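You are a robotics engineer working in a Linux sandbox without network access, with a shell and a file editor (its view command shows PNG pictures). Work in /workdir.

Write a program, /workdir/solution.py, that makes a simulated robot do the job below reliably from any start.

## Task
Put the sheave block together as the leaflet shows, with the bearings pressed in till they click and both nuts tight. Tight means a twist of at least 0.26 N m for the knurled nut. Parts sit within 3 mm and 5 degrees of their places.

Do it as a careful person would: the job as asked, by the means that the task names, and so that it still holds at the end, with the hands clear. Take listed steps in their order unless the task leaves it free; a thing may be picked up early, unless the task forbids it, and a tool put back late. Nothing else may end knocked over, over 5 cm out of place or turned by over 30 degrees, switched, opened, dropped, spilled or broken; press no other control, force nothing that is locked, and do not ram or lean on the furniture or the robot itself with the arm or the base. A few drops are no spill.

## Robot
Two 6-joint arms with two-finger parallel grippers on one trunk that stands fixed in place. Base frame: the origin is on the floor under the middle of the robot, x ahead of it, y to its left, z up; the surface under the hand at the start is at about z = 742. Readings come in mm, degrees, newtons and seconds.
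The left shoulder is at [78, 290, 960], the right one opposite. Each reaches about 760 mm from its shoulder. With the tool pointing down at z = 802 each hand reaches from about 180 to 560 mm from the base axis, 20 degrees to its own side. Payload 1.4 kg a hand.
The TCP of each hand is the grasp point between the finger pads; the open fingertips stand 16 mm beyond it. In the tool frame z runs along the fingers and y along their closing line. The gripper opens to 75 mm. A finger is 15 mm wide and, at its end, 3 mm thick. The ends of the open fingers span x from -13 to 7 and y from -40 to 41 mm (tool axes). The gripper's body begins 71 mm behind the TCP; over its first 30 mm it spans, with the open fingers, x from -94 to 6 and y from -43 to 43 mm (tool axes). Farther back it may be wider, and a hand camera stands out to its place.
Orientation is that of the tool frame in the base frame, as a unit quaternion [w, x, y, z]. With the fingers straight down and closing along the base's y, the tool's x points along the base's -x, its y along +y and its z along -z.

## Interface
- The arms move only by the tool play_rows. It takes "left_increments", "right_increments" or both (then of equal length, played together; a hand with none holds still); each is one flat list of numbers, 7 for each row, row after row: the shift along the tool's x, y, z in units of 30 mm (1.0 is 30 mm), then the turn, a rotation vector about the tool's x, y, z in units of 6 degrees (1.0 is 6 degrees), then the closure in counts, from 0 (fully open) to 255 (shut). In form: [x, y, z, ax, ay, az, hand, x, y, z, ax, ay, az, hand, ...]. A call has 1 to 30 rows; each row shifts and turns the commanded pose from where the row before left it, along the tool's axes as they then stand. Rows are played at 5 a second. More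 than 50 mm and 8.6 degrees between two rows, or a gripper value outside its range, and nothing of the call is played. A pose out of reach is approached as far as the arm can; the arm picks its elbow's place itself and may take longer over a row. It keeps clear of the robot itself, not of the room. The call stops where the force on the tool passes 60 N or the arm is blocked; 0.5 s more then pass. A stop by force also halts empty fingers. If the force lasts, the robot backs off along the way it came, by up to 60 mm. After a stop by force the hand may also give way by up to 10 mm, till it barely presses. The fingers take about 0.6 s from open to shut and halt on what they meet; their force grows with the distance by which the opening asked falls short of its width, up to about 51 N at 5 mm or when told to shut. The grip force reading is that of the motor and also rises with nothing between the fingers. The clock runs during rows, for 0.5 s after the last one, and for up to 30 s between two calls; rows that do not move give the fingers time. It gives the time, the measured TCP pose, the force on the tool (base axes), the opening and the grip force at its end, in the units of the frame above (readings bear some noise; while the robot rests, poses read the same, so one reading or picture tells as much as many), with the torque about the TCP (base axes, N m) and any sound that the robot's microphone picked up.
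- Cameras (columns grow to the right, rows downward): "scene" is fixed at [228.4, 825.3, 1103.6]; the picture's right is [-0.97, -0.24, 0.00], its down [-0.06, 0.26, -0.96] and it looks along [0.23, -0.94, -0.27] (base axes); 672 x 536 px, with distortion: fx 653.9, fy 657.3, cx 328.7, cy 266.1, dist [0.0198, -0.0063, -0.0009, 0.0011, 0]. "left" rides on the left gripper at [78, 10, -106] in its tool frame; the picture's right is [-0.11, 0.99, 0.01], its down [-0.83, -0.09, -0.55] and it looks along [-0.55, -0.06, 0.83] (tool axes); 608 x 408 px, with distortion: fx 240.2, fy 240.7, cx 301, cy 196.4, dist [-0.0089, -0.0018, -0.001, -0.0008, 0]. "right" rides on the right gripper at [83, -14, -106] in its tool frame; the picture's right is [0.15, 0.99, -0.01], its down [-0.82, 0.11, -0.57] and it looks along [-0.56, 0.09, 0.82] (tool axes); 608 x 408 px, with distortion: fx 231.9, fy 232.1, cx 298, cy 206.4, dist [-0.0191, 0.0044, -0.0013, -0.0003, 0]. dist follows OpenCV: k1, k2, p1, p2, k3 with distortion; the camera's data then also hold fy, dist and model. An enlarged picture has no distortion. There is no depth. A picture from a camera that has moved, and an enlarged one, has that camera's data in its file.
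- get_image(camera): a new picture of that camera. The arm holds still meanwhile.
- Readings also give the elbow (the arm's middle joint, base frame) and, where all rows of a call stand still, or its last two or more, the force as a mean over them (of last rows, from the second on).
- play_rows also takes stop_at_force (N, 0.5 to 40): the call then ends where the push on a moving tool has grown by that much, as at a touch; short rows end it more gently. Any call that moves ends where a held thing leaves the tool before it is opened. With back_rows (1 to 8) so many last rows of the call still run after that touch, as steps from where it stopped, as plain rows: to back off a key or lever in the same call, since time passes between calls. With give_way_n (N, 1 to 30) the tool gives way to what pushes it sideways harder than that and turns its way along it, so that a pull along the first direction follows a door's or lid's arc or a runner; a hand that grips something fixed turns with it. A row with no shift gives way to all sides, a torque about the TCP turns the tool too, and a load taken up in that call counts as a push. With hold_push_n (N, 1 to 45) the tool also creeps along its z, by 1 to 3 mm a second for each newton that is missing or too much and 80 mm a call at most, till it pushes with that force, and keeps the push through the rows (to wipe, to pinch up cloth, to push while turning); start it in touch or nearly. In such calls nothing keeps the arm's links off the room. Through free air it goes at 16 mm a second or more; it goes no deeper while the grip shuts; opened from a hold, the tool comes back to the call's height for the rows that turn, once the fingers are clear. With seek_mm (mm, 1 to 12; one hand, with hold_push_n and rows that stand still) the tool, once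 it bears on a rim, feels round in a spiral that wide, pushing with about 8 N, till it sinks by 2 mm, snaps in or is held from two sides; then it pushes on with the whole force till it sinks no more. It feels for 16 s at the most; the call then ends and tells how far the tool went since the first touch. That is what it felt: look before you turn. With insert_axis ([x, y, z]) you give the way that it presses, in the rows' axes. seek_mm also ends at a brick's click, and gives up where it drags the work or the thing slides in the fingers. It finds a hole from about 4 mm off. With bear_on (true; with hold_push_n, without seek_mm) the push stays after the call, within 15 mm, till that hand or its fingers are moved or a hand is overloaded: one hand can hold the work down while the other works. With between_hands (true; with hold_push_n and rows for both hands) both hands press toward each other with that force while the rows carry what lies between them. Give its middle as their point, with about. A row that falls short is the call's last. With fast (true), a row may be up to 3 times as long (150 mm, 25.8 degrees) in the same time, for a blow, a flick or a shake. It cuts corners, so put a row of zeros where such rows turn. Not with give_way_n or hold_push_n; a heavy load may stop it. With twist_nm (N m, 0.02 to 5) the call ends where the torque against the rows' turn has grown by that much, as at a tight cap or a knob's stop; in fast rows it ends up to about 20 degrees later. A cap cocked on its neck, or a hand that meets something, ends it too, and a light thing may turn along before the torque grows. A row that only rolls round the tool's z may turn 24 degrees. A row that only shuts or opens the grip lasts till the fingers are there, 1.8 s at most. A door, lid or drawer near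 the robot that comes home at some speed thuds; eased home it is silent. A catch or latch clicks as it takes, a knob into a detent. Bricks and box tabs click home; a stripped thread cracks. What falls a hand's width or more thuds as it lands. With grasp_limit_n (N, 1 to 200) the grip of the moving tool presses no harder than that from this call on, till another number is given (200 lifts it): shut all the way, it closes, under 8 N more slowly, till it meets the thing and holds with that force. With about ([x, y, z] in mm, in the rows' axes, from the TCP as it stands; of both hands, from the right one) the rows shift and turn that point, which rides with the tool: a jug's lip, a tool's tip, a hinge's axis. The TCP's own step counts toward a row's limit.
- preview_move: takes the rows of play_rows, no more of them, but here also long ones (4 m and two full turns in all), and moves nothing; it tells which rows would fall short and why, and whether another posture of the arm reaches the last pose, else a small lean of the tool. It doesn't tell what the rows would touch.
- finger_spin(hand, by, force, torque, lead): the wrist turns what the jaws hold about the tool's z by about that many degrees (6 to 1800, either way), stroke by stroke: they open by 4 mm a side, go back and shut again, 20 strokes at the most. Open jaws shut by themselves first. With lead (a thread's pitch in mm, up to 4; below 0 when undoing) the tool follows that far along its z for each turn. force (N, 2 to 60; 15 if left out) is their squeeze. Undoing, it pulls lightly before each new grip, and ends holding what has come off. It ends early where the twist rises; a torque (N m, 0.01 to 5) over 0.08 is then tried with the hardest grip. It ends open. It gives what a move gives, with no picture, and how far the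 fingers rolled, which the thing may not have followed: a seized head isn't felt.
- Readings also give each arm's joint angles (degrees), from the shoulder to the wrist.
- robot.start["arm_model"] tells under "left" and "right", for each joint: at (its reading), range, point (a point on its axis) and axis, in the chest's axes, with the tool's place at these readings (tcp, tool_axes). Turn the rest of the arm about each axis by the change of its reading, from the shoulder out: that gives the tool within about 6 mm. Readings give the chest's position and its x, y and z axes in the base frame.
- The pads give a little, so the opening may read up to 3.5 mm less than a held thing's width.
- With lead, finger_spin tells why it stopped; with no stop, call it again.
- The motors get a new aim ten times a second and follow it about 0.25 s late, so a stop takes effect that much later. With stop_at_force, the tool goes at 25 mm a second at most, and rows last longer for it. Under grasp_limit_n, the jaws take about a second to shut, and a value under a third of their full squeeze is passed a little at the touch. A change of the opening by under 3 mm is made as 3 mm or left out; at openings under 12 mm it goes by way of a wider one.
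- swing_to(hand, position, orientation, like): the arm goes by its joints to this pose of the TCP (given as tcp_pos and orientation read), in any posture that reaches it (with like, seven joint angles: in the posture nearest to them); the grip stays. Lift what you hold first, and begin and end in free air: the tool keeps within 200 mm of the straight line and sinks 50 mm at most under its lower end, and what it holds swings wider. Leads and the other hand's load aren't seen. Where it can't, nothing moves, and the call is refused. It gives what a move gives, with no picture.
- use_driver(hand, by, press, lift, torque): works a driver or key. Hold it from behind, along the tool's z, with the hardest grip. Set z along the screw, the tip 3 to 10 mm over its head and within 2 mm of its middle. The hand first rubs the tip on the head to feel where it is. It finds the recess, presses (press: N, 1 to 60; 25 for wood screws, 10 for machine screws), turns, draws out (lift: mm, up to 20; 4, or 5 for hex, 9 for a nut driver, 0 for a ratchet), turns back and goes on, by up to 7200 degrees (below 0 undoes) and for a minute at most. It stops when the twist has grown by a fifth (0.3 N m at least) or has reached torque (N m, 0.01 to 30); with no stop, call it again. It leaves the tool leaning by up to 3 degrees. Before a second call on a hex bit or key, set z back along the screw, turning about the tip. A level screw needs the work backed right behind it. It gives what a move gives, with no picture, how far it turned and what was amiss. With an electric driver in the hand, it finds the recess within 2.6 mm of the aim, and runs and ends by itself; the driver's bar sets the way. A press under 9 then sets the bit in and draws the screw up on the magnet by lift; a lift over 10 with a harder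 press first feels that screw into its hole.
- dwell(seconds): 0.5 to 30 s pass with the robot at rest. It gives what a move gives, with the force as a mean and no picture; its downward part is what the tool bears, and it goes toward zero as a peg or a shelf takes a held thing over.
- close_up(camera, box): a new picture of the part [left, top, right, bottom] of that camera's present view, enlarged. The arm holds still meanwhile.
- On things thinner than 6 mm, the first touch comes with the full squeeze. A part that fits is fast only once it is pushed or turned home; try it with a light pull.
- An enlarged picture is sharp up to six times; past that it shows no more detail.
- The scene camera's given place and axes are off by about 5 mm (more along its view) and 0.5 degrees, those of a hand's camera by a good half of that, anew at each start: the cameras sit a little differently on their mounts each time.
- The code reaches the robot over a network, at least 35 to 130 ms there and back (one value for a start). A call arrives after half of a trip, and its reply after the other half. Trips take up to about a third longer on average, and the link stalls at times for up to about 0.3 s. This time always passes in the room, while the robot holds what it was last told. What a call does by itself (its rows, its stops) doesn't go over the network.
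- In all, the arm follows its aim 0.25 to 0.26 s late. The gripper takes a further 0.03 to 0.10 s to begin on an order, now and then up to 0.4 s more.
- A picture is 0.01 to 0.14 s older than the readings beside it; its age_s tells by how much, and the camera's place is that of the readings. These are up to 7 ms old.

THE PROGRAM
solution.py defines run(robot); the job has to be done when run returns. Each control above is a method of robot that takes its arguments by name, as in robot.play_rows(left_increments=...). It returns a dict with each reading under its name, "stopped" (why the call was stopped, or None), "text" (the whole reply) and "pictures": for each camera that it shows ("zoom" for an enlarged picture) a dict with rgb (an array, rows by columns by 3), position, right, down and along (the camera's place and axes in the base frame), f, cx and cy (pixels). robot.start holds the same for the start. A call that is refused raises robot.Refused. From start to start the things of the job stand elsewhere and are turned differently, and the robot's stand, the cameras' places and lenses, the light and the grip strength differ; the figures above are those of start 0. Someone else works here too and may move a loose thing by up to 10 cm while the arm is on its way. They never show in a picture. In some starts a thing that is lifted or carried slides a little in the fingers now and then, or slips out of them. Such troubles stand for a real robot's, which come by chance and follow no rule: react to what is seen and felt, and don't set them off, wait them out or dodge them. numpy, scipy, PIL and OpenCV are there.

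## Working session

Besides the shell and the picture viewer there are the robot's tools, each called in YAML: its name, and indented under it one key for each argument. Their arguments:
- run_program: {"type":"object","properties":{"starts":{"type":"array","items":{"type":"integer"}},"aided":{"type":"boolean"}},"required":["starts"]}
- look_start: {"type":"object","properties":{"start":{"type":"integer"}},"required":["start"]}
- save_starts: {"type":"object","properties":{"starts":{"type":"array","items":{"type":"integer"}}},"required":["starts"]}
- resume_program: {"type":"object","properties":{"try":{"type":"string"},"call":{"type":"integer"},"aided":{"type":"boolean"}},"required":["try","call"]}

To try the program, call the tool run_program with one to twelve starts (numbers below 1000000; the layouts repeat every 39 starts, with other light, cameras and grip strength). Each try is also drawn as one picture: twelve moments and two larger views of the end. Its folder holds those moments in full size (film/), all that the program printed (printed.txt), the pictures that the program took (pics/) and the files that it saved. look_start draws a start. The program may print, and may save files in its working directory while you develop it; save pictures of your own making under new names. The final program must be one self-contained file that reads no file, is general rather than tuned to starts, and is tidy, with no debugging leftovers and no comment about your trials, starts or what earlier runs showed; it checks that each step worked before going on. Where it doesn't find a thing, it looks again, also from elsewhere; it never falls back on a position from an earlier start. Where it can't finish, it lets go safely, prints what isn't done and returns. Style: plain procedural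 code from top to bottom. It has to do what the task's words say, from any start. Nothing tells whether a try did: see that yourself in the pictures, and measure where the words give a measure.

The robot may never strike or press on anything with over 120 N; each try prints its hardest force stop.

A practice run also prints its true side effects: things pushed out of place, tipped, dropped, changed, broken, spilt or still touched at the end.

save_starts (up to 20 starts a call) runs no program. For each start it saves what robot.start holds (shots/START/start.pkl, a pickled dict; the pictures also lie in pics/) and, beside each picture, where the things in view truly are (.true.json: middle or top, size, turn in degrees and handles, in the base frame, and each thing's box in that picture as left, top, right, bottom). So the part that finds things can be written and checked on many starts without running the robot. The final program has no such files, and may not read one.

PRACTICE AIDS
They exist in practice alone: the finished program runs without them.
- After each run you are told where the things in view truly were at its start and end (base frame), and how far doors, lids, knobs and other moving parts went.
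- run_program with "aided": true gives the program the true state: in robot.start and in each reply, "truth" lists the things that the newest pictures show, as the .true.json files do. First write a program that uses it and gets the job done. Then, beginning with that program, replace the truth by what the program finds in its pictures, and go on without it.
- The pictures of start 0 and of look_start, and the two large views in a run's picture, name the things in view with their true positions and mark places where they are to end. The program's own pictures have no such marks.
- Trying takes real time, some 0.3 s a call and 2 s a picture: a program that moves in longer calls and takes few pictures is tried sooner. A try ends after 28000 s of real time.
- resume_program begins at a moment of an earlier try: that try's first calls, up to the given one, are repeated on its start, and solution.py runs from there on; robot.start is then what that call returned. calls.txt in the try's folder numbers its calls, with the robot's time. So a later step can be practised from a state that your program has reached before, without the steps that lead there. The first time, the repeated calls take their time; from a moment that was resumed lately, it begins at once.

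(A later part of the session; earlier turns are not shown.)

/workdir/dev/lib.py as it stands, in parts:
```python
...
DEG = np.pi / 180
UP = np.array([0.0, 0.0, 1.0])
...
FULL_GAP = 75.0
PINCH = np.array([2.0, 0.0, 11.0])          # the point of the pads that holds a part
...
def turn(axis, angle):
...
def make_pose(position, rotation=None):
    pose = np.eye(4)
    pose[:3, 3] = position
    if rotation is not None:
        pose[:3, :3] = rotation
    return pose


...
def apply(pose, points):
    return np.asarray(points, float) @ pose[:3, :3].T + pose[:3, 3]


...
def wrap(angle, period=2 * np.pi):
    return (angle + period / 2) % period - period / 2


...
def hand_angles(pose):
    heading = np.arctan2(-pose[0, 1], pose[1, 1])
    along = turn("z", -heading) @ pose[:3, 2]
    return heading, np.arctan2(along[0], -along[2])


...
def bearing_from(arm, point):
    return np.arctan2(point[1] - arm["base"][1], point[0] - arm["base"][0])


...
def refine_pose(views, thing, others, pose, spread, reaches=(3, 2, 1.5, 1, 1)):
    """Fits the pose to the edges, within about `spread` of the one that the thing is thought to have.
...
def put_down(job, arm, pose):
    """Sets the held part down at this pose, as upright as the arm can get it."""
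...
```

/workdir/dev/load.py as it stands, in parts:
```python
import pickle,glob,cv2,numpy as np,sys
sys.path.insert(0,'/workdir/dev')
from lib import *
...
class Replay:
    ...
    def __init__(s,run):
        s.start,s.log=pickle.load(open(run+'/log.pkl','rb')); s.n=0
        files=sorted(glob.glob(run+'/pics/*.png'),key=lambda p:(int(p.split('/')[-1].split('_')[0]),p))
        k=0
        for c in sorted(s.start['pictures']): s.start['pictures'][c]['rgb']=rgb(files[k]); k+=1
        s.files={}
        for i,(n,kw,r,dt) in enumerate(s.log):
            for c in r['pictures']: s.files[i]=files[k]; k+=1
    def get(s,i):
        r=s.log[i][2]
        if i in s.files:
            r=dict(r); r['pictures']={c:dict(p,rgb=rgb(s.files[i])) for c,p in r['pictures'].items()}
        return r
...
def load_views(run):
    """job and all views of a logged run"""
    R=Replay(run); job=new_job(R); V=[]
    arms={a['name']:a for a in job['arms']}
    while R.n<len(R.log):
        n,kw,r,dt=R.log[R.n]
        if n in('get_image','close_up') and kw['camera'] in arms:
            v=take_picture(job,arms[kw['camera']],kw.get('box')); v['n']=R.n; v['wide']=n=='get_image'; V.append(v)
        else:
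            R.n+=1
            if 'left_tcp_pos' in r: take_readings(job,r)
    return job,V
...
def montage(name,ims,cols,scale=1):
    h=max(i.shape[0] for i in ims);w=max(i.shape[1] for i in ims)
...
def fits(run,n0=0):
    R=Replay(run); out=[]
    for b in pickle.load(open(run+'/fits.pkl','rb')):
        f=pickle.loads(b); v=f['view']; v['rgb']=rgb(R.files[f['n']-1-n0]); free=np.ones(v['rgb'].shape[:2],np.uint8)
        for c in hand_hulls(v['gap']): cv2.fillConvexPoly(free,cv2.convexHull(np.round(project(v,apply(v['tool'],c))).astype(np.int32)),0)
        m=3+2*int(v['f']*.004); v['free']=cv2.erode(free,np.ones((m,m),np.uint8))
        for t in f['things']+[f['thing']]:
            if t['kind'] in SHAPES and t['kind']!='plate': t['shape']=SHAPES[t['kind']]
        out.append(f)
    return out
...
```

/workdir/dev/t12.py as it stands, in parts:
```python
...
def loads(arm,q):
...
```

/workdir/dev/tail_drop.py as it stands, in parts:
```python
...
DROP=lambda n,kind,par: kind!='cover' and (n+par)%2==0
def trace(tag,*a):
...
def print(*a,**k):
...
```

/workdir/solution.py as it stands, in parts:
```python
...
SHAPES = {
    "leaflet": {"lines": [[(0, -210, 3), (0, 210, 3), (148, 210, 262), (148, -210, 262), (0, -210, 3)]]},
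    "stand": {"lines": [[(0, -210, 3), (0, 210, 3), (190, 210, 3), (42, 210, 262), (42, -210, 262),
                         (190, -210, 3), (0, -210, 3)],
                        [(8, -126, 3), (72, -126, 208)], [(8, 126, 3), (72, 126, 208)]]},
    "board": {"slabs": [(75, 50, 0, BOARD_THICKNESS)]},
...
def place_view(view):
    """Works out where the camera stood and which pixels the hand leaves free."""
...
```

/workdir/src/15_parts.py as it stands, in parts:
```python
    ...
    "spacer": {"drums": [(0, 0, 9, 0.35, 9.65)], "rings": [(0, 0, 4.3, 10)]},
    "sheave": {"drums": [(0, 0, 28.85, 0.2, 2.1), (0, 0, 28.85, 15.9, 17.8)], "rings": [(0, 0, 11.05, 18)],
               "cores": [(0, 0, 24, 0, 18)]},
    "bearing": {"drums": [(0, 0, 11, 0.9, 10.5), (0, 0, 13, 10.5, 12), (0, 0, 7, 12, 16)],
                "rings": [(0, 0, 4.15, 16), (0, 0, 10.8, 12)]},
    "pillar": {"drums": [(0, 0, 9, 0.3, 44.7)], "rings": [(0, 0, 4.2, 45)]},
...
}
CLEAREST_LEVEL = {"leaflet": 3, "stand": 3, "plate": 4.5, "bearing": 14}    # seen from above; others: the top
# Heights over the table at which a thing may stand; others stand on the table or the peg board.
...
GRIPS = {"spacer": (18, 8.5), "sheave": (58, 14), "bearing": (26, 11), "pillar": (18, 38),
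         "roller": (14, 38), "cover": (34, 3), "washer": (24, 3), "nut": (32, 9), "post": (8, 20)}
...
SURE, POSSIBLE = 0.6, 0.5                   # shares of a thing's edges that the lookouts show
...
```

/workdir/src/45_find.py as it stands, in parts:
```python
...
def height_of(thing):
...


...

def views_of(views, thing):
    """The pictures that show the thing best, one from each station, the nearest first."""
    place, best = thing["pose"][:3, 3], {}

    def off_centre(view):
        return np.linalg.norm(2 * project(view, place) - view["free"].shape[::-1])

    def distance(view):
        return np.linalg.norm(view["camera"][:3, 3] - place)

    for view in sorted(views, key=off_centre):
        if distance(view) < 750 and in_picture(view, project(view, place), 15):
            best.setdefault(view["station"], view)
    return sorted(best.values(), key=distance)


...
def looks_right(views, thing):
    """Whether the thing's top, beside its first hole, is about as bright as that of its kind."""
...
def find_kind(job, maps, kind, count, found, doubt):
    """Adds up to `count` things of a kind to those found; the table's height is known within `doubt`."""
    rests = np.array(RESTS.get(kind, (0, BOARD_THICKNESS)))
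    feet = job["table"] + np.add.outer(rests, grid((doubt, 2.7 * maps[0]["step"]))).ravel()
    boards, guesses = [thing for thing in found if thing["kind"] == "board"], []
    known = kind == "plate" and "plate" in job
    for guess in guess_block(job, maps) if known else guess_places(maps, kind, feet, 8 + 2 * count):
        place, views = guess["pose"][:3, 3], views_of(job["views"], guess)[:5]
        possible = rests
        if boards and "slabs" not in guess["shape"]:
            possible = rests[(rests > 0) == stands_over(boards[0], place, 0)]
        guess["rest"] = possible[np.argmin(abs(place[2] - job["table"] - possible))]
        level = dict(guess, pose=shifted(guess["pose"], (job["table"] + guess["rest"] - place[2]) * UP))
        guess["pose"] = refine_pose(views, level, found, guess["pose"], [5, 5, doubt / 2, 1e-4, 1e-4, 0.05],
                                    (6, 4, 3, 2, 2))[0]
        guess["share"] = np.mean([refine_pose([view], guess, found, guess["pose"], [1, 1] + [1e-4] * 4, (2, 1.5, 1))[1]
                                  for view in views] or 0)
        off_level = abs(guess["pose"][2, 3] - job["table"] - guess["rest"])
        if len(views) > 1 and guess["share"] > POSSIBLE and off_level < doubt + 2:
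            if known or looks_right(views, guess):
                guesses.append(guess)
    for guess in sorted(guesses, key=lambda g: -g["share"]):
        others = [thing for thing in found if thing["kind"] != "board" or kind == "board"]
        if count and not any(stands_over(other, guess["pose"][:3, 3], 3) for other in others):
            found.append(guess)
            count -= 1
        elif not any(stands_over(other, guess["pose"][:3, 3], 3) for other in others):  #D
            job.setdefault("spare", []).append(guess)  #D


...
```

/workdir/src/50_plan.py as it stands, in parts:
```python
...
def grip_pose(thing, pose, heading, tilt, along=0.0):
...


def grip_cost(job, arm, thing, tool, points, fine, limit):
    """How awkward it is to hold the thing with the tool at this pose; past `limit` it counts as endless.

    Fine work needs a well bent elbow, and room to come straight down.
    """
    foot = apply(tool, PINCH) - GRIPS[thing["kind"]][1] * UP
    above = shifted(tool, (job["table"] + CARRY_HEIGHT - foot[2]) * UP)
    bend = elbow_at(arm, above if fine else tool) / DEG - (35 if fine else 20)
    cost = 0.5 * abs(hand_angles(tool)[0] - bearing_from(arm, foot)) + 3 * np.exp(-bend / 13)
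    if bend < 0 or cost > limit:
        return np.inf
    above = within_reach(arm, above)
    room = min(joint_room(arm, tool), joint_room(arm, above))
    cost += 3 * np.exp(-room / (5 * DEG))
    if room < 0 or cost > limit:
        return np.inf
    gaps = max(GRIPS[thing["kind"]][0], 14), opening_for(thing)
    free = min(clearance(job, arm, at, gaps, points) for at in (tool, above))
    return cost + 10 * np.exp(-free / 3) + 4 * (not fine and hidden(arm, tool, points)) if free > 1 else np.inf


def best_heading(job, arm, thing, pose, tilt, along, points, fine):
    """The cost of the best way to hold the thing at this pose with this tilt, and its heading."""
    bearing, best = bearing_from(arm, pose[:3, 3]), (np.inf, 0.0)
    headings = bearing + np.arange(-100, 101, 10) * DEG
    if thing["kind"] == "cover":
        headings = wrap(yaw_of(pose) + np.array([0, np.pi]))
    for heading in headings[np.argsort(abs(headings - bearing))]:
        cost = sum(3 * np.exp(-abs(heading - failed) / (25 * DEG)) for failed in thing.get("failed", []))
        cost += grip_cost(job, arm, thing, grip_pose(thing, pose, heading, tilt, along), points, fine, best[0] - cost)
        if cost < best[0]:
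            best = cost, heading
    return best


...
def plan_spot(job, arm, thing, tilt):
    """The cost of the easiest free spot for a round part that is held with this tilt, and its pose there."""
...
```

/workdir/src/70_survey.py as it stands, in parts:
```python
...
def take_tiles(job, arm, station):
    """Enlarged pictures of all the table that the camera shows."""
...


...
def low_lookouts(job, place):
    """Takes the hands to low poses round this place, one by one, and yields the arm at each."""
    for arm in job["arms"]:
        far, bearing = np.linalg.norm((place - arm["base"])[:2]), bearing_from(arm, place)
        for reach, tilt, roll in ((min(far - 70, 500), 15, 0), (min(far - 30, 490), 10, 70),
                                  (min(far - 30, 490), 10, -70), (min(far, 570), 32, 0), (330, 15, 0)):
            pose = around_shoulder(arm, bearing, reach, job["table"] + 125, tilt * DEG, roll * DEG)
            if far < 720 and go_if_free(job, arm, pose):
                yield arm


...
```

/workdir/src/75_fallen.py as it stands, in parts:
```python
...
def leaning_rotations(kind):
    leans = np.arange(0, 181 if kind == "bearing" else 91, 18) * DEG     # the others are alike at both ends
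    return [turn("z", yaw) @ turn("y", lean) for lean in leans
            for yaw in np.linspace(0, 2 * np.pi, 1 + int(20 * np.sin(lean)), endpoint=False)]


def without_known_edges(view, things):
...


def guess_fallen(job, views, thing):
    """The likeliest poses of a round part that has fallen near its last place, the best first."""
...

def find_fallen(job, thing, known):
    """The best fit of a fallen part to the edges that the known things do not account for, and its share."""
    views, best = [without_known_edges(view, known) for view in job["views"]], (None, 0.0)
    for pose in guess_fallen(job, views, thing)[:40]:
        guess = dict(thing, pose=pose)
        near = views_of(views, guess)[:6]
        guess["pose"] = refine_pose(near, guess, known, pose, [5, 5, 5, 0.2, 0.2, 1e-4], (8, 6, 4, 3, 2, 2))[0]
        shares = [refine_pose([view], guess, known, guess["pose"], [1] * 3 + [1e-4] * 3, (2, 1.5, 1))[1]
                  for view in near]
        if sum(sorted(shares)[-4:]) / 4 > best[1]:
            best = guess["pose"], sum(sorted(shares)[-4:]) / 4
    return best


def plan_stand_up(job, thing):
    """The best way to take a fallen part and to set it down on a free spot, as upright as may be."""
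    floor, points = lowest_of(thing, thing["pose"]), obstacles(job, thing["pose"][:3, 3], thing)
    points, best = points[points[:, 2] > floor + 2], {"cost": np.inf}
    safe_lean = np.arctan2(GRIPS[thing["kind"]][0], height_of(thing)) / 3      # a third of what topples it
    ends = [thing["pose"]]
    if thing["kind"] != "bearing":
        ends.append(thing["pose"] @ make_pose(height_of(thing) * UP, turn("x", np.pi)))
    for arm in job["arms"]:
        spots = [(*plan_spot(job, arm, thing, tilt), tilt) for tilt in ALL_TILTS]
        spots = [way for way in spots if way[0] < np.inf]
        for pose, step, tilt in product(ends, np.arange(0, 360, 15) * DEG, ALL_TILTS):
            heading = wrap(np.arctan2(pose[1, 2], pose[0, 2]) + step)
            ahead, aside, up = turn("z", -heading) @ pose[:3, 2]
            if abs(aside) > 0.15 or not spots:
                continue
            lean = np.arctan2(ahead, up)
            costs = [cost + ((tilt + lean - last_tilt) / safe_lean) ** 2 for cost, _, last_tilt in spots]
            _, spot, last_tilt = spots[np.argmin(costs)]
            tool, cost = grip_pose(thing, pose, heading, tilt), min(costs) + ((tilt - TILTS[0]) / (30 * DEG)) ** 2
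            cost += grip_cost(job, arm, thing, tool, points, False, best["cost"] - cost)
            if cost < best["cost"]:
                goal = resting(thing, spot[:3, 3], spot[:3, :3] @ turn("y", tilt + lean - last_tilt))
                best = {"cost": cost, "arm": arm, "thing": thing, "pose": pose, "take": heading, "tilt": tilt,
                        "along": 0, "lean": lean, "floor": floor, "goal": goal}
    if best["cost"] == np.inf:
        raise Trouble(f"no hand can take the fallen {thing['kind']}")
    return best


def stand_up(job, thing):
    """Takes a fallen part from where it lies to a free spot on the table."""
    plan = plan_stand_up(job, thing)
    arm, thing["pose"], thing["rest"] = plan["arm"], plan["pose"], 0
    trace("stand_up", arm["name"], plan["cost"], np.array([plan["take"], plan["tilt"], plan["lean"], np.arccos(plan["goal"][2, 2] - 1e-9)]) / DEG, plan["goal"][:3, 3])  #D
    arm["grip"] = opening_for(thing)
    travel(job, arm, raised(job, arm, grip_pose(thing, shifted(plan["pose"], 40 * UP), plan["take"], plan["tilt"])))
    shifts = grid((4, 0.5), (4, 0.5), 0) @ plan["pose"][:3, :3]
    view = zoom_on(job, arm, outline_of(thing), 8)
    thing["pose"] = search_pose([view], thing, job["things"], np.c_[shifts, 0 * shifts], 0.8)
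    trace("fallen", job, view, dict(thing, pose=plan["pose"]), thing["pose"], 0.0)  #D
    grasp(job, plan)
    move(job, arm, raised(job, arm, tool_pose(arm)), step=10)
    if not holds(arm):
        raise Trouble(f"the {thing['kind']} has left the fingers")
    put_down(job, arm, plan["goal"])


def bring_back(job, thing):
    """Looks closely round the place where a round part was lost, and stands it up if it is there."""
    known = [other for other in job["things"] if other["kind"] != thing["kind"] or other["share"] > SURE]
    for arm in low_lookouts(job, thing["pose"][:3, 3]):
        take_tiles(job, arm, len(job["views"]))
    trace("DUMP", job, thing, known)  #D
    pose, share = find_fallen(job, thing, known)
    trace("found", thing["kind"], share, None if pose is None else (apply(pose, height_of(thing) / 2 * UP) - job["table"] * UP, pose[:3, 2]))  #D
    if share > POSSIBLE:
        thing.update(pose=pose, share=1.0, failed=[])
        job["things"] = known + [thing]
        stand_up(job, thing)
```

```bash
cd /workdir; cat > dev/drops.sh <<'EOF'
#!/bin/bash
# summary of the drop tests of a run: dev/drops.sh 046
for f in /workdir/runs/$1_*/dev.txt; do echo "== ${f##*start}"; grep -E " (DROP|DUMP|found|stand_up|fallen|TROUBLE|GAVE UP|EXC) " $f | grep -v "test drop" | sed -E 's/array//g; s/([0-9]\.[0-9])[0-9]/\1/g; s/ +/ /g; s/share 0.0//; s/ -?0\. -?0\. -?0\. \]/]/' | cut -c1-170; done
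EOF
chmod +x dev/drops.sh; dev/drops.sh 046
```

```text
== 284/dev.txt
88 found pl75 bo87 co93 sh75 sh71 ro87 ro85 nu88 be85 wa76 wa74 sp84 sp78 ['pillar', 'nut', 'bearing', 'spacer']
179 found pl78 bo78 co91 sh75 sh75 pi81 ro83 ro80 nu91 nu89 be87 be79 wa80 wa78 sp83 sp82 sp80 sp79 []
205 DROP spacer [69.9 53.4 86.3]
241 found pl77 bo92 co95 sh79 sh78 wa78 wa76 sp86 sp79 ['pillar', 'roller', 'nut', 'bearing', 'spacer']
323 found pl76 bo88 co95 sh79 sh76 pi81 ro84 ro84 nu87 nu84 be87 be73 wa80 wa75 sp86 sp82 sp80 sp77 []
379 DROP sheave [-110.8 20.3 91.0]
415 found pl73 bo85 co81 sh76 ro86 ro85 nu88 nu86 be83 wa78 wa77 ['sheave', 'pillar', 'bearing', 'spacer']
505 found pl75 bo83 co84 sh78 pi80 ro87 ro81 nu90 nu85 be87 be79 wa79 wa79 sp84 sp80 ['sheave']
559 DUMP sheave [ 490.3 -106.6] [([459.0, -156.0], ([-2.2, 46.7])), ([518.0, -291.0], ([ 1.7, 19.7]))]
559 found sheave 0.7 (([ 473.6, -156.0, 20.1]), ([ 0.2, -0.3, 0.9 ]))
559 stand_up right 0.8 [-56.9 14. 26.3 2.3] [390.3 94.5 742.0]
562 fallen sheave  [1.2 0.3 0.6]
631 DROP bearing [ 82.9 134.1 86.3 ]
667 found pl73 bo87 co95 ro85 ro82 nu87 be84 wa78 wa73 ['pillar', 'nut', 'bearing', 'spacer']
749 found pl71 bo80 co92 pi78 ro86 ro82 nu89 nu87 be86 be80 wa81 wa79 sp83 sp78 []
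832 DROP spacer [ 3.1 57.5 81.7]
868 found pl77 bo91 co96 wa82 wa77 sp79 ['pillar', 'roller', 'nut', 'spacer']
950 found pl74 bo89 co96 pi82 ro88 ro88 nu89 nu85 wa82 wa76 sp84 sp69 []
1005 DROP pillar [105.8 103.9 84.3]
1041 found pl71 bo82 co94 pi69 ro83 ro79 nu88 nu50 wa78 wa76 ['nut']
1123 found pl72 bo82 co91 pi78 ro84 ro82 nu89 nu86 wa79 wa78 []
1265 DROP roller [-86.3 5.3 84.9]
1301 found pl69 bo80 co93 nu91 wa78 wa76 ['roller', 'nut']
1383 found pl71 bo83 co91 nu89 nu89 wa80 wa79 ['roller']
1461 DUMP roller [506.0 -82.8] [([503.0, 96.0], ([ 7.7, 51.7])), ([433.0, -38.0], ([-1.2, 32.7]))]
1461 found roller 0.8 (([448.0, -38.8 , 14.4 ]), ([-0.7, -0.6 , 0.3]))
1461 stand_up right 5.7 [ 40.5 26. -68.2 2.2] [ 318.1 -352.7 742.0]
1464 fallen roller  [ 0.0 -0.7 0.0]
1532 DROP washer [156.2 26.9 85.2]
1568 found pl73 bo90 wa89 wa84 ['nut']
1650 found pl72 bo87 nu89 nu85 wa89 wa78 []
1660 TROUBLE the fingers closed to 17.5 mm on the washer
1696 TROUBLE the fingers closed to 15.7 mm on the washer
1731 DROP nut [-15.7 73.2 87.8]
1767 found pl70 bo88 ['nut']
1849 found pl68 bo80 nu87 ['nut']
1903 DUMP nut [440.5 -10.7] [([378.0, 17.0], ([13.7, 27.7]))]
1903 found nut 0.8 (([392.4, 17.1, 19.4]), ([0.0, 0.0, 1. ]))
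1903 stand_up right 0.0 [40.5 14. 0.8 0.8] [ 429.6 -273.9 741.7]
1906 fallen nut  [ 0.2 0.4 -0.]
== 287/dev.txt
88 found pl78 bo95 co86 sh85 sh83 pi83 ro91 ro88 nu90 nu81 be88 be87 wa78 wa74 sp86 sp83 sp80 sp79 []
153 DROP spacer [-136.3 -7.5 85.4]
205 found pl77 bo92 co87 sh83 sh75 pi82 ro92 ro91 nu89 nu83 be90 be87 wa80 wa74 sp86 sp85 sp80 []
258 DROP sheave [44.8 2.2 87.5]
310 found pl74 bo94 co79 pi81 ro93 ro87 nu90 nu90 be86 be82 wa76 wa74 sp83 sp78 ['sheave']
400 found pl72 bo96 co90 pi78 ro90 ro89 nu87 nu86 be87 be86 wa79 wa76 sp85 sp78 ['sheave']
486 DUMP sheave [489.0 84.8] [([481.0, -16.0], ([14.9, 32.9])), ([428.0, 56.0], ([ 2.9, 35.9]))]
486 found sheave 0.6 (([426.7, 57.4, 20.9]), ([0.2, 0.0, 0.9]))
486 stand_up right 0.3 [19.6 20. 12.0 0.0] [ 481.0 -294.7 737.5]
489 fallen sheave  [0. 0.5 0.0]
521 TROUBLE the sheave is not on its post
573 found pl70 bo95 co84 pi80 ro90 ro87 nu91 nu89 be88 be88 wa77 wa77 sp82 sp79 ['sheave']
663 found pl72 bo97 co92 pi74 ro91 ro91 nu88 nu87 be85 be84 wa78 wa76 sp83 sp72 ['sheave']
673 TROUBLE the sheave is not on its post
725 found pl71 bo92 co87 pi82 ro91 ro90 nu89 nu87 be90 be87 wa77 wa71 sp81 sp78 ['sheave']
823 found pl71 bo95 co93 pi81 ro93 ro92 nu90 nu86 be88 be79 wa82 wa79 sp84 sp78 ['sheave']
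841 TROUBLE the sheave is not on its post
893 found pl71 bo95 co83 pi81 ro91 ro87 nu90 nu88 be84 be82 wa76 wa75 sp84 sp81 ['sheave']
983 found pl71 bo89 co93 pi76 ro91 ro87 nu86 nu85 be77 be77 wa78 wa77 sp84 sp75 ['sheave']
1017 TROUBLE the sheave is not on its post
1017 GAVE UP sheave
== 289/dev.txt
88 found pl76 bo91 co90 sh80 sh78 pi71 ro86 ro86 nu88 nu85 be75 be66 wa78 wa77 sp83 sp82 sp81 sp75 []
151 DROP spacer [28.1 -4.3 86.9 ]
195 found pl76 bo93 co92 sh78 sh73 pi69 ro91 ro87 nu91 nu89 be74 be70 wa80 wa78 sp83 sp81 ['spacer']
277 found pl76 bo93 co92 sh79 sh78 pi68 ro85 ro82 nu87 nu86 be77 be71 wa82 wa80 sp83 sp77 ['spacer']
363 DUMP spacer [549.5 -22.2] [([556.0, -72.0], ([ 5.8, 15.8])), ([539.0, -104.0], ([ 5.8, 15.8])), ([501.0, 137.0], ([-0.1, 9.8]))]
363 found spacer 0.9 (([565.6, -74.0, 8.3]), ([-0.0, -0. , 1. ]))
363 stand_up left 10.8 [-57.1 38. -0.6 0.6] [418.9 84.0 735.0]
368 fallen spacer  [0.4 1.3 0.0]
433 DROP sheave [-35.7 56.8 90.2]
477 found pl75 bo93 co92 sh82 pi73 ro88 ro83 nu87 nu85 be75 be66 wa79 wa76 sp81 sp78 []
541 DROP bearing [ 3.8 -18.0 92.0]
593 found pl76 bo91 co91 pi71 ro87 ro84 nu87 nu85 wa76 wa75 sp82 sp80 ['bearing']
683 found pl76 bo92 co89 pi64 ro86 ro84 nu88 nu86 wa82 wa80 sp83 sp81 ['bearing']
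769 DUMP bearing [564.7 -46.5] []
769 found bearing 0.5 (([657.7, -54.7, 9.9]), ([ 0.0, 0.0, -1. ]))
769 stand_up right 93.9 [ 2.3 44. 177.9 177.9] [416.9 84.7 752.2]
772 fallen bearing  [-2.5 0.7 0.0]
792 TROUBLE the bearing does not sit in the fingers as it was taken
803 TROUBLE the bearing is not where it was
847 found pl78 bo92 co93 pi64 ro91 ro89 nu88 nu86 wa80 wa77 sp84 sp83 ['bearing']
929 found pl75 bo90 co94 pi64 ro79 ro71 nu86 nu85 wa81 wa80 sp79 sp75 ['bearing']
1015 DUMP bearing [419.3 85.8] [([539.0, -104.0], ([24.8, 40.8])), ([412.0, 85.0], ([-0.1, 15.8]))]
1015 found bearing 0.6 (([420.9, 83.9, 8.0]), ([-0.0, -0.0, -1. ]))
1015 stand_up right 21.5 [ 26.4 44. -175.0 85.0] [ 426.1 -322.0 747.5]
1018 fallen bearing  [ 0.2 -1.5 0.0]
1040 TROUBLE the bearing is not where it was
1092 found pl76 bo90 co90 pi72 ro84 ro83 nu88 nu86 wa78 wa77 sp82 sp80 ['bearing']
1182 found pl76 bo94 co89 pi76 ro89 ro88 nu89 nu86 wa80 wa76 sp84 sp81 ['bearing']
1226 DUMP bearing [ 426.1 -322.0] [([539.0, -104.0], ([24.8, 40.8])), ([418.0, -315.0], ([-6.1, 29.8]))]
1226 found bearing 0.4 (([ 424.8, -316.4 , 10.2]), ([0.2, 0.9, 0.0]))
1270 DUMP bearing [ 426.1 -322.0] [([539.0, -104.0], ([24.8, 40.8])), ([418.0, -315.0], ([-6.1, 29.8]))]
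1270 found bearing 0.4 (([ 356.3, -173.2, 1.2]), ([-0.8, -0.0, -0.4]))
1314 DUMP bearing [ 426.1 -322.0] [([539.0, -104.0], ([24.8, 40.8])), ([418.0, -315.0], ([-6.1, 29.8]))]
1314 found bearing 0.5 (([ 351.0, -244.8, 14.1]), ([1. , 0.0, 0.0]))
1314 stand_up right 2.9 [ 1.9 -16. 89.6 23.6] [417.1 83.4 755.8 ]
1317 fallen bearing  [ 0.0 -3.5 1.8]
1319 TROUBLE the fingers closed to 18.1 mm on the bearing
1319 GAVE UP bearing
== 291/dev.txt
88 found pl74 bo76 co85 sh76 sh72 pi75 ro88 ro72 nu87 nu83 be81 be74 wa78 wa73 sp85 sp79 sp77 sp75 []
153 DROP spacer [-129.9 76.7 85.4]
205 found pl73 bo83 co89 sh74 sh72 pi77 ro88 ro80 nu86 nu85 be84 be74 wa78 wa73 sp82 sp82 sp77 []
211 TROUBLE the spacer is not where it was
263 found pl74 bo77 co83 sh74 sh71 pi77 ro88 ro57 nu89 nu81 be79 be75 wa80 wa74 sp82 sp80 sp77 ['roller']
353 found pl77 bo82 co94 sh78 sh75 pi76 ro88 ro72 nu87 nu80 be80 be76 wa76 wa75 sp84 sp80 sp80 []
416 DROP sheave [47.1 -0.2 92.3]
468 found pl71 bo81 co84 pi77 ro89 ro64 nu90 nu83 be79 be72 wa76 wa72 sp82 sp78 ['sheave']
558 found pl71 bo81 co84 pi76 ro88 ro69 nu87 nu80 be87 be75 wa75 wa75 sp81 sp77 ['sheave']
644 DUMP sheave [539.6 68.5] [([499.0, 4.0], ([ 4.8, 29.8])), ([573.0, -23.0], ([14.8, 32.8]))]
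644 found sheave 0.6 (([500.5, 0.9, 18.9 ]), ([0.1, 0.0, 0.9]))
644 stand_up right 0.2 [28.9 20. 7.4 1.4] [ 504.2 -198.2 733.8]
647 fallen sheave  [ 0.4 -0.5 0.0]
679 TROUBLE the sheave is not on its post
731 found pl69 bo81 co89 pi77 ro90 ro69 nu89 nu84 be84 be73 wa76 wa73 sp81 sp76 ['sheave']
821 found pl69 bo82 co94 pi77 ro90 ro82 nu86 nu85 be84 be81 wa77 wa74 sp83 sp76 ['sheave']
907 DUMP sheave [536.0 77.3] [([533.0, 78.0], ([ 5.8, 23.8])), ([573.0, -23.0], ([14.8, 32.8]))]
907 found sheave 0.6 (([535.9, 74.5, 16.6]), ([ 0.0, -0.0, 1. ]))
907 stand_up left 0.9 [-37.8 26. 0.8 11.1] [ 428.6 -193.5 738.3]
911 fallen sheave  [-0.5 0.5 -0.0]
949 TROUBLE the sheave is not on its post
1001 found pl74 bo78 co81 pi76 ro87 ro75 nu90 nu81 be80 be71 wa75 wa72 sp82 sp77 ['sheave']
1091 found pl76 bo84 co92 sh52 pi74 ro85 ro77 nu87 nu82 be86 be78 wa78 wa75 sp83 sp79 ['sheave']
1177 DUMP sheave [543.0 71.8] [([597.0, 71.0], ([-1.1, 25.8])), ([573.0, -23.0], ([14.8, 32.8]))]
1177 found sheave 0.8 (([599.7, 67.3, 13.4]), ([0.1, 0.0, 0.9]))
1177 stand_up left 1.5 [-38.4 26. 4.8 7.1] [ 429.6 -194.8 736.3]
1181 fallen sheave  [-0.4 0.5 -0.0]
1270 DROP bearing [-131.2 28.5 89.0]
1322 found pl76 bo80 co82 pi75 ro87 ro72 nu90 nu81 be71 wa75 wa74 sp83 sp77 []
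1403 DROP spacer [-101.4 28.3 80.8]
1455 found pl75 bo82 co89 pi75 ro90 ro70 nu87 nu86 wa75 wa73 sp80 []
1542 DROP roller [226.2 17.6 87.1 ]
1594 found pl72 bo83 co85 ro89 ro72 nu90 nu82 wa75 wa72 []
1735 DROP washer [-25.5 -7.9 88.8]
1787 found pl70 bo83 nu91 nu84 wa83 []
1841 DROP nut [-52.5 7.8 90.5]
1893 found pl66 bo83 ['nut']
1983 found pl66 bo83 ['nut']
2069 DUMP nut [558.1 -26.5] [([510.0, 73.0], ([65.8, 79.8]))]
2069 found nut 0.8 (([480.8, -48.6, 14.6 ]), ([-0.0, -1. , -0.0]))
2069 stand_up right 2.1 [ 89.5 32. -90.3 12.3] [ 426.9 -190.8 736.0]
2072 fallen nut  [-0. 1. 0.4]
2086 TROUBLE the nut is not where it was
2138 found pl65 bo81 nu92 []
```

```bash
cd /workdir && cat > dev/fall.py <<'EOF'
import sys,glob,pickle,cv2,os; sys.path.insert(0,'/workdir'); sys.path.insert(0,'/workdir/dev')
from solution import *
import solution as S
from load import overlay, montage
from builtins import print
_F={}
def files(run):
    if run not in _F:
        st,log=pickle.load(open(run+'/log.pkl','rb'))
        ns=[i+1+st.get('n0',0) for i,l in enumerate(log) if l[0] in('close_up','get_image')]
        fs=sorted([f for f in glob.glob(run+'/pics/*.png') if '/000_' not in f],key=lambda f:int(f.split('/')[-1].split('_')[0]))
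        assert len(ns)==len(fs),(len(ns),len(fs)); _F[run]=dict(zip(ns,fs))
    return _F[run]
def rundir(tag): return '/workdir/runs/'+tag.replace('_','_start')
def pic(tag,n): return cv2.imread(files(rundir(tag))[n])[:,:,::-1].copy()
def dump(tag,n):
    job,thing,known,truth=pickle.load(open(f'{rundir(tag)}/dump{n}.pkl','rb'))
    for v in job['views']:
        v['rgb']=pic(tag,v['n']); v['filled']=np.broadcast_to(np.uint8(1),v['rgb'].shape[:2]); place_view(v)
    thing['shape']=SHAPES[thing['kind']]
    return job,thing,known,truth
def fit(tag,n):
    for b in pickle.load(open(rundir(tag)+'/fits.pkl','rb')):
        f=pickle.loads(b)
        if f['n']==n:
            f['view']['rgb']=pic(tag,n); f['view']['free']=np.ones(f['view']['rgb'].shape[:2],np.uint8); f['thing']['shape']=SHAPES.get(f['thing']['kind']) if f['thing']['kind']!='plate' else f['thing']['shape']; return f
EOF
grep -E "^(49[0-9]|50[0-9]) (look|held)" runs/046_start287/dev.txt | cut -c1-40 | tr '\n' ';'; echo; grep -E "^(78[0-9]|79[0-9]|103[0-9]) (look|held)" runs/046_start289/dev.txt | cut -c1-40| tr '\n' ';'; echo; grep -E "^(165[0-9]|166[0-9]|167[0-2]) " runs/046_start284/dev.txt | cut -c1-100
```

```text
502 look sheave share 0.66 [ 2.84 -1.32 ;504 look sheave share 0.57 [-0.06 -0.28 ;509 held sheave share 0.62 [ 1.09 -0.02 ;
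786 look bearing share 0.62 [-1.62 -1.87;788 look bearing share 0.59 [-0.74  0.83;792 held bearing share 0.39 [-0.33  0.32;1034 look plate share 0.74 [ 0.21  0.01 ;1039 look bearing share 0.31 [-4.88  1.3;
1650 found pl72 bo87 nu89 nu85 wa89 wa78 []
1650 plan left 2.78 [ 20.    59.08 -18.13] 0
1654 look washer share 0.84 [ 0.1  -0.51  0.41  0.    0.01  0.  ]
1656 look washer share 0.88 [-0.21  0.52 -0.24  0.01 -0.    0.  ]
1657 settle [-0.61  1.04  9.6 ]
1658 settle [-0.52  0.89  9.62]
1659 settle [-0.37  0.68  9.56]
1660 shut 17.5 0.0
1660 TROUBLE the fingers closed to 17.5 mm on the washer
1662 plan left 2.54 [ 20.   -35.95 -18.13] 0
1665 look washer share 0.84 [-0.16 -0.09 -0.14 -0.01 -0.    0.  ]
1667 look washer share 0.86 [ 0.18  0.48  0.44 -0.02 -0.01 -0.  ]
1668 settle [-0.41 -0.4   0.04]
1669 look washer share 0.90 [-0.13  0.5  -0.12 -0.02 -0.02 -0.  ]
1669 centre [ 3.    0.83 14.  ]
1671 look washer share 0.91 [ 0.47 -0.09 -0.13 -0.01 -0.02 -0.  ]
1671 centre [ 0.65  0.97 13.15]
```

```bash
cd /workdir && cat > /tmp/t.py <<'EOF'
import sys; sys.path.insert(0,'dev')
from fall import *
ims=[]
for tag,n in (('046_287',502),('046_289',786),('046_289',1039),('046_284',1656),('046_284',1464),('046_291',2072)):
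    f=fit(tag,n); ims.append(f['view']['rgb'])
montage('a',ims,3,.7)
EOF
python3 /tmp/t.py
```

```text
(no output)
```

View /workdir/v/a.png

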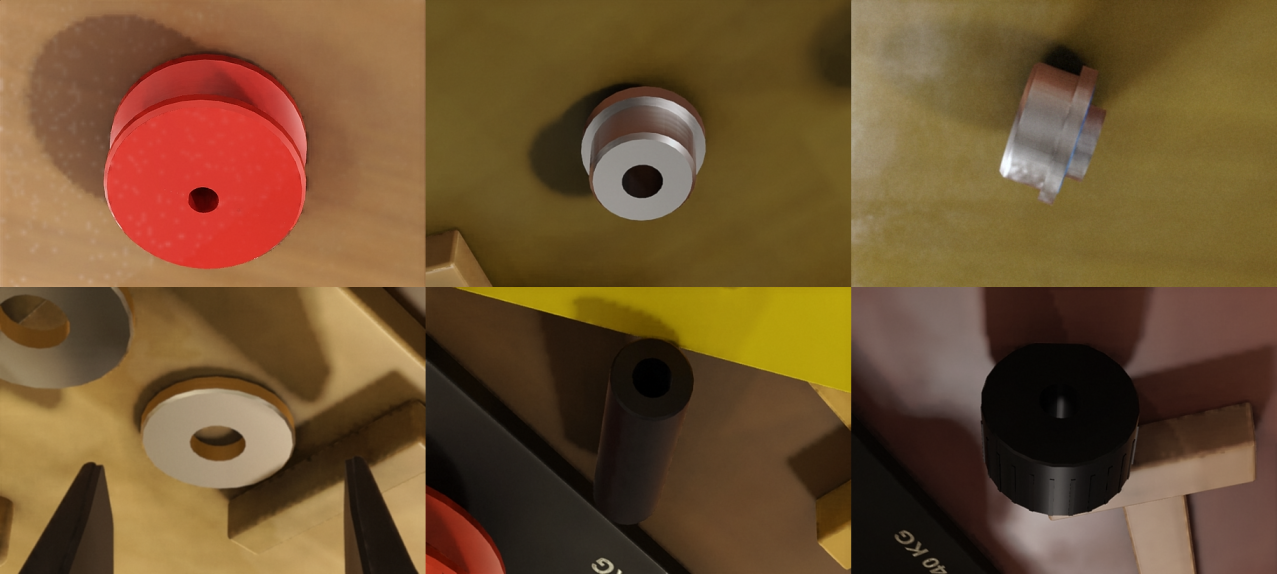

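```bash
cd /workdir && cat > dev/ed2.py <<'EOF'
import re
def sub(f, old, new):
    s=open(f).read(); assert s.count(old)==1,(f,old,s.count(old)); open(f,'w').write(s.replace(old,new))
def func(f,name,text):
    s=open(f).read(); m=re.search(r'^def '+name+r'\(.*?(?=^\n\n)',s+'\n\n',re.S|re.M); open(f,'w').write(s[:m.start()]+text+s[m.end():])
EOF
cat > /tmp/e.py <<'EOF'
import sys; sys.path.insert(0,'dev')
from ed2 import *
sub('src/15_parts.py','''(0, 0, 28.85, 15.9, 17.8)], "rings": [(0, 0, 11.05, 18)],
               "cores": [(0, 0, 24, 0, 18)]},''','''(0, 0, 28.85, 15.9, 17.8)], "cores": [(0, 0, 24, 0, 18)],
               "rings": [(0, 0, 11.05, 18), (0, 0, 4.3, 0)]},''')
sub('src/15_parts.py','''"rings": [(0, 0, 4.15, 16), (0, 0, 10.8, 12)]}''','''"rings": [(0, 0, 4.15, 16), (0, 0, 10.8, 12), (0, 0, 4.15, 0)]}''')
sub('src/15_parts.py','''CLEAREST_LEVEL =''','''ONE_WAY_UP = ("sheave", "bearing")          # the other round parts are alike at both ends
CLEAREST_LEVEL =''')
sub('src/45_find.py','''def views_of(''','''def turned_over(thing):
    return thing["pose"] @ make_pose(height_of(thing) * UP, turn("x", np.pi))


def shares_in(views, thing, pose, others):
    """The share of the thing's edges that each of these pictures shows, at about this pose."""
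    spread = np.r_[abs(pose[2, :3]) < 0.9, 0, 0, 0] + 1e-4
    return [refine_pose([view], dict(thing, pose=pose), others, pose, spread, (2, 1.5, 1))[1] for view in views]


def views_of(''')
sub('src/45_find.py','''        guess["share"] = np.mean([refine_pose([view], guess, found, guess["pose"], [1, 1] + [1e-4] * 4, (2, 1.5, 1))[1]
                                  for view in views] or 0)
''','''        guess["share"] = np.mean(shares_in(views, guess, guess["pose"], found) or 0)
''')
sub('src/45_find.py','''            if known or looks_right(views, guess):
''','''            as_upside_down = np.mean(shares_in(views, guess, turned_over(guess), found)) if kind in ONE_WAY_UP else 0
            if (known or looks_right(views, guess)) and as_upside_down < guess["share"] + 0.04:
''')
sub('src/50_plan.py','''    cost = 0.5 * abs(hand_angles(tool)[0] - bearing_from(arm, foot)) + 3 * np.exp(-bend / 13)
''','''    cost = 0.5 * abs(heading - bearing_from(arm, foot)) + 3 * np.exp(-bend / 13)
    cost += sum(3 * np.exp(-abs(heading - failed) / (25 * DEG)) for failed in thing.get("failed", []))
''')
sub('src/50_plan.py','''    foot = apply(tool, PINCH) - GRIPS[thing["kind"]][1] * UP
''','''    foot, heading = apply(tool, PINCH) - GRIPS[thing["kind"]][1] * UP, hand_angles(tool)[0]
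''')
sub('src/50_plan.py','''        cost = sum(3 * np.exp(-abs(heading - failed) / (25 * DEG)) for failed in thing.get("failed", []))
        cost += grip_cost(job, arm, thing, grip_pose(thing, pose, heading, tilt, along), points, fine, best[0] - cost)
''','''        cost = grip_cost(job, arm, thing, grip_pose(thing, pose, heading, tilt, along), points, fine, best[0])
''')
F='src/75_fallen.py'
sub(F,'''181 if kind == "bearing" else 91, 18) * DEG     # the others are alike at both ends''','''181 if kind in ONE_WAY_UP else 91, 18) * DEG''')
func(F,'find_fallen','''def find_fallen(job, thing, known):
    """The best fit of a fallen part to the edges that the known things do not account for, and its share."""
    views = [without_known_edges(view, known) for view in job["views"]]

    def fit(pose):
        guess = dict(thing, pose=pose)
        near = views_of(views, guess)[:6]
        pose = refine_pose(near, guess, known, pose, [5, 5, 5, 0.2, 0.2, 1e-4], (8, 6, 4, 3, 2, 2))[0]
        return dict(thing, pose=pose, share=sum(sorted(shares_in(near, thing, pose, known))[-4:]) / 4)

    fits = sorted(map(fit, guess_fallen(job, views, thing)[:40]), key=lambda guess: -guess["share"])[:5]
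    fits += [fit(turned_over(guess)) for guess in fits]
    job["fits"] = fits  #D
    best = max(fits, key=lambda guess: guess["share"])
    return best["pose"], best["share"]
''')
sub(F,'''    ends = [thing["pose"]]
    if thing["kind"] != "bearing":
        ends.append(thing["pose"] @ make_pose(height_of(thing) * UP, turn("x", np.pi)))
''','''    ends = [thing["pose"]] + ([] if thing["kind"] in ONE_WAY_UP else [turned_over(thing)])
''')
sub(F,'((tilt + lean - last_tilt) / safe_lean)','(wrap(tilt + lean - last_tilt) / safe_lean)')
sub(F,'plan_spot(job, arm, thing, tilt), tilt)','plan_spot(job, arm, dict(thing, failed=[]), tilt), tilt)')
sub(F,'''    put_down(job, arm, plan["goal"])
''','''    put_down(job, arm, plan["goal"])
    thing["failed"] = []
''')
func(F,'bring_back','''def bring_back(job, thing):
    """Looks closely round the place where a round part was lost, and stands it up, in steps if need be."""
    known = [other for other in job["things"] if other["kind"] != thing["kind"] or other["share"] > SURE]
    for _ in range(3):
        for arm in low_lookouts(job, thing["pose"][:3, 3]):
            take_tiles(job, arm, len(job["views"]))
        trace("DUMP", job, thing, known)  #D
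        pose, share = find_fallen(job, thing, known)
        trace("fallen at", thing["kind"], "%.3f" % share, apply(pose, height_of(thing) / 2 * UP) - job["table"] * UP, pose[:3, 2])  #D
        if share < POSSIBLE:
            return
        thing.update(pose=pose, share=1.0)
        job.update(things=known + [thing], lost=[other for other in job["lost"] if other is not thing], views=[])
        stand_up(job, thing)
        if thing["pose"][2, 2] > np.cos(50 * DEG):
            return
''')
sub('src/70_survey.py','''        far, bearing = np.linalg.norm((place - arm["base"])[:2]), bearing_from(arm, place)
''','''        far, bearing, arm["grip"] = np.linalg.norm((place - arm["base"])[:2]), bearing_from(arm, place), FULL_GAP
''')
sub('dev/drops.sh','DUMP|found|','DUMP|')
sub('dev/drops.sh',r's/([0-9]\.[0-9])[0-9]/\1/g; ','')
EOF
python3 /tmp/e.py && ./build.sh dev/tail_log.py dev/tail_drop.py && cat > dev/evalfall.py <<'EOF'
import sys,time; sys.path.insert(0,'dev')
from fall import *
for f in sorted(sum((glob.glob(f'runs/{a}*.pkl') for a in sys.argv[1:]),[])):
    tag=f.split('/')[1].replace('start',''); n=int(f.split('dump')[1][:-4])
    job,thing,known,truth=dump(tag,n); t=time.time(); pose,share=find_fallen(job,thing,known)
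    mid=lambda p: apply(p,height_of(thing)/2*UP)-job['table']*UP
    flip=max([g['share'] for g in job['fits'] if g['pose'][:3,2]@pose[:3,2]<-.8 and np.linalg.norm(mid(g['pose'])-mid(pose))<5],default=0)
    other=max([g['share'] for g in job['fits'] if np.linalg.norm(mid(g['pose'])-mid(pose))>5 or abs(g['pose'][:3,2]@pose[:3,2])<.95],default=0)
    print(tag,n,thing['kind'],'%.2f flip %.2f other %.2f'%(share,flip,other),mid(pose).round(),pose[:3,2],'%ds'%(time.time()-t),flush=True)
EOF
python3 dev/evalfall.py '046_start28[47]/dump' '046_start291/dump' > /tmp/a.txt 2>&1 & python3 dev/evalfall.py '046_start289/dump' > /tmp/b.txt 2>&1; wait; cat /tmp/a.txt /tmp/b.txt
```

```text
Still running in the background as job /tmp/bash_jobs.1000/439b1c3a995f (pid 718).
```

```bash
cd /workdir; cat /tmp/a.txt /tmp/b.txt; ls /tmp/bash_jobs.1000/439b1c3a995f; wc -l src/*.py
```

```text
046_284 1461 roller 0.82 flip 0.82 other 0.73 [448. -39.  15.] [ 0.71  0.6  -0.36] 51s
046_284 1903 nut 0.85 flip 0.84 other 0.00 [392.  17.  19.] [0.   0.01 1.  ] 52s
046_284 559 sheave 0.76 flip 0.74 other 0.00 [ 474. -156.   20.] [ 0.24 -0.37  0.9 ] 100s
046_287 486 sheave 0.78 flip 0.65 other 0.00 [427.  57.  20.] [-0.17 -0.01 -0.98] 118s
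046_291 1177 sheave 0.79 flip 0.72 other 0.00 [600.  67.  13.] [0.15 0.06 0.99] 131s
046_291 2069 nut 0.80 flip 0.80 other 0.00 [481. -49.  15.] [-0.01 -1.   -0.01] 56s
046_289 1015 bearing 0.62 flip 0.35 other 0.00 [421.  84.   8.] [-0.06 -0.05 -1.  ] 101s
046_289 1226 bearing 0.51 flip 0.29 other 0.44 [ 425. -316.   10.] [0.2  0.97 0.1 ] 70s
046_289 1270 bearing 0.40 flip 0.00 other 0.37 [ 356. -174.    2.] [-0.88 -0.02 -0.47] 73s
046_289 1314 bearing 0.50 flip 0.00 other 0.46 [ 350. -182.   -3.] [0.94 0.04 0.34] 80s
046_289 363 spacer 0.92 flip 0.88 other 0.00 [566. -74.   8.] [-0.02 -0.    1.  ] 43s
046_289 769 bearing 0.67 flip 0.00 other 0.63 [667.  83.  13.] [0.58 0.02 0.81] 123s
pid
stderr
stdout
waiter
   376 src/10_core.py
    67 src/15_parts.py
    63 src/20_pics.py
   183 src/30_edges.py
   130 src/40_calib.py
   232 src/45_find.py
   163 src/50_plan.py
    75 src/55_look.py
   249 src/60_hands.py
   134 src/65_fasten.py
   108 src/70_survey.py
   131 src/75_fallen.py
   163 src/80_steps.py
  2074 total
```

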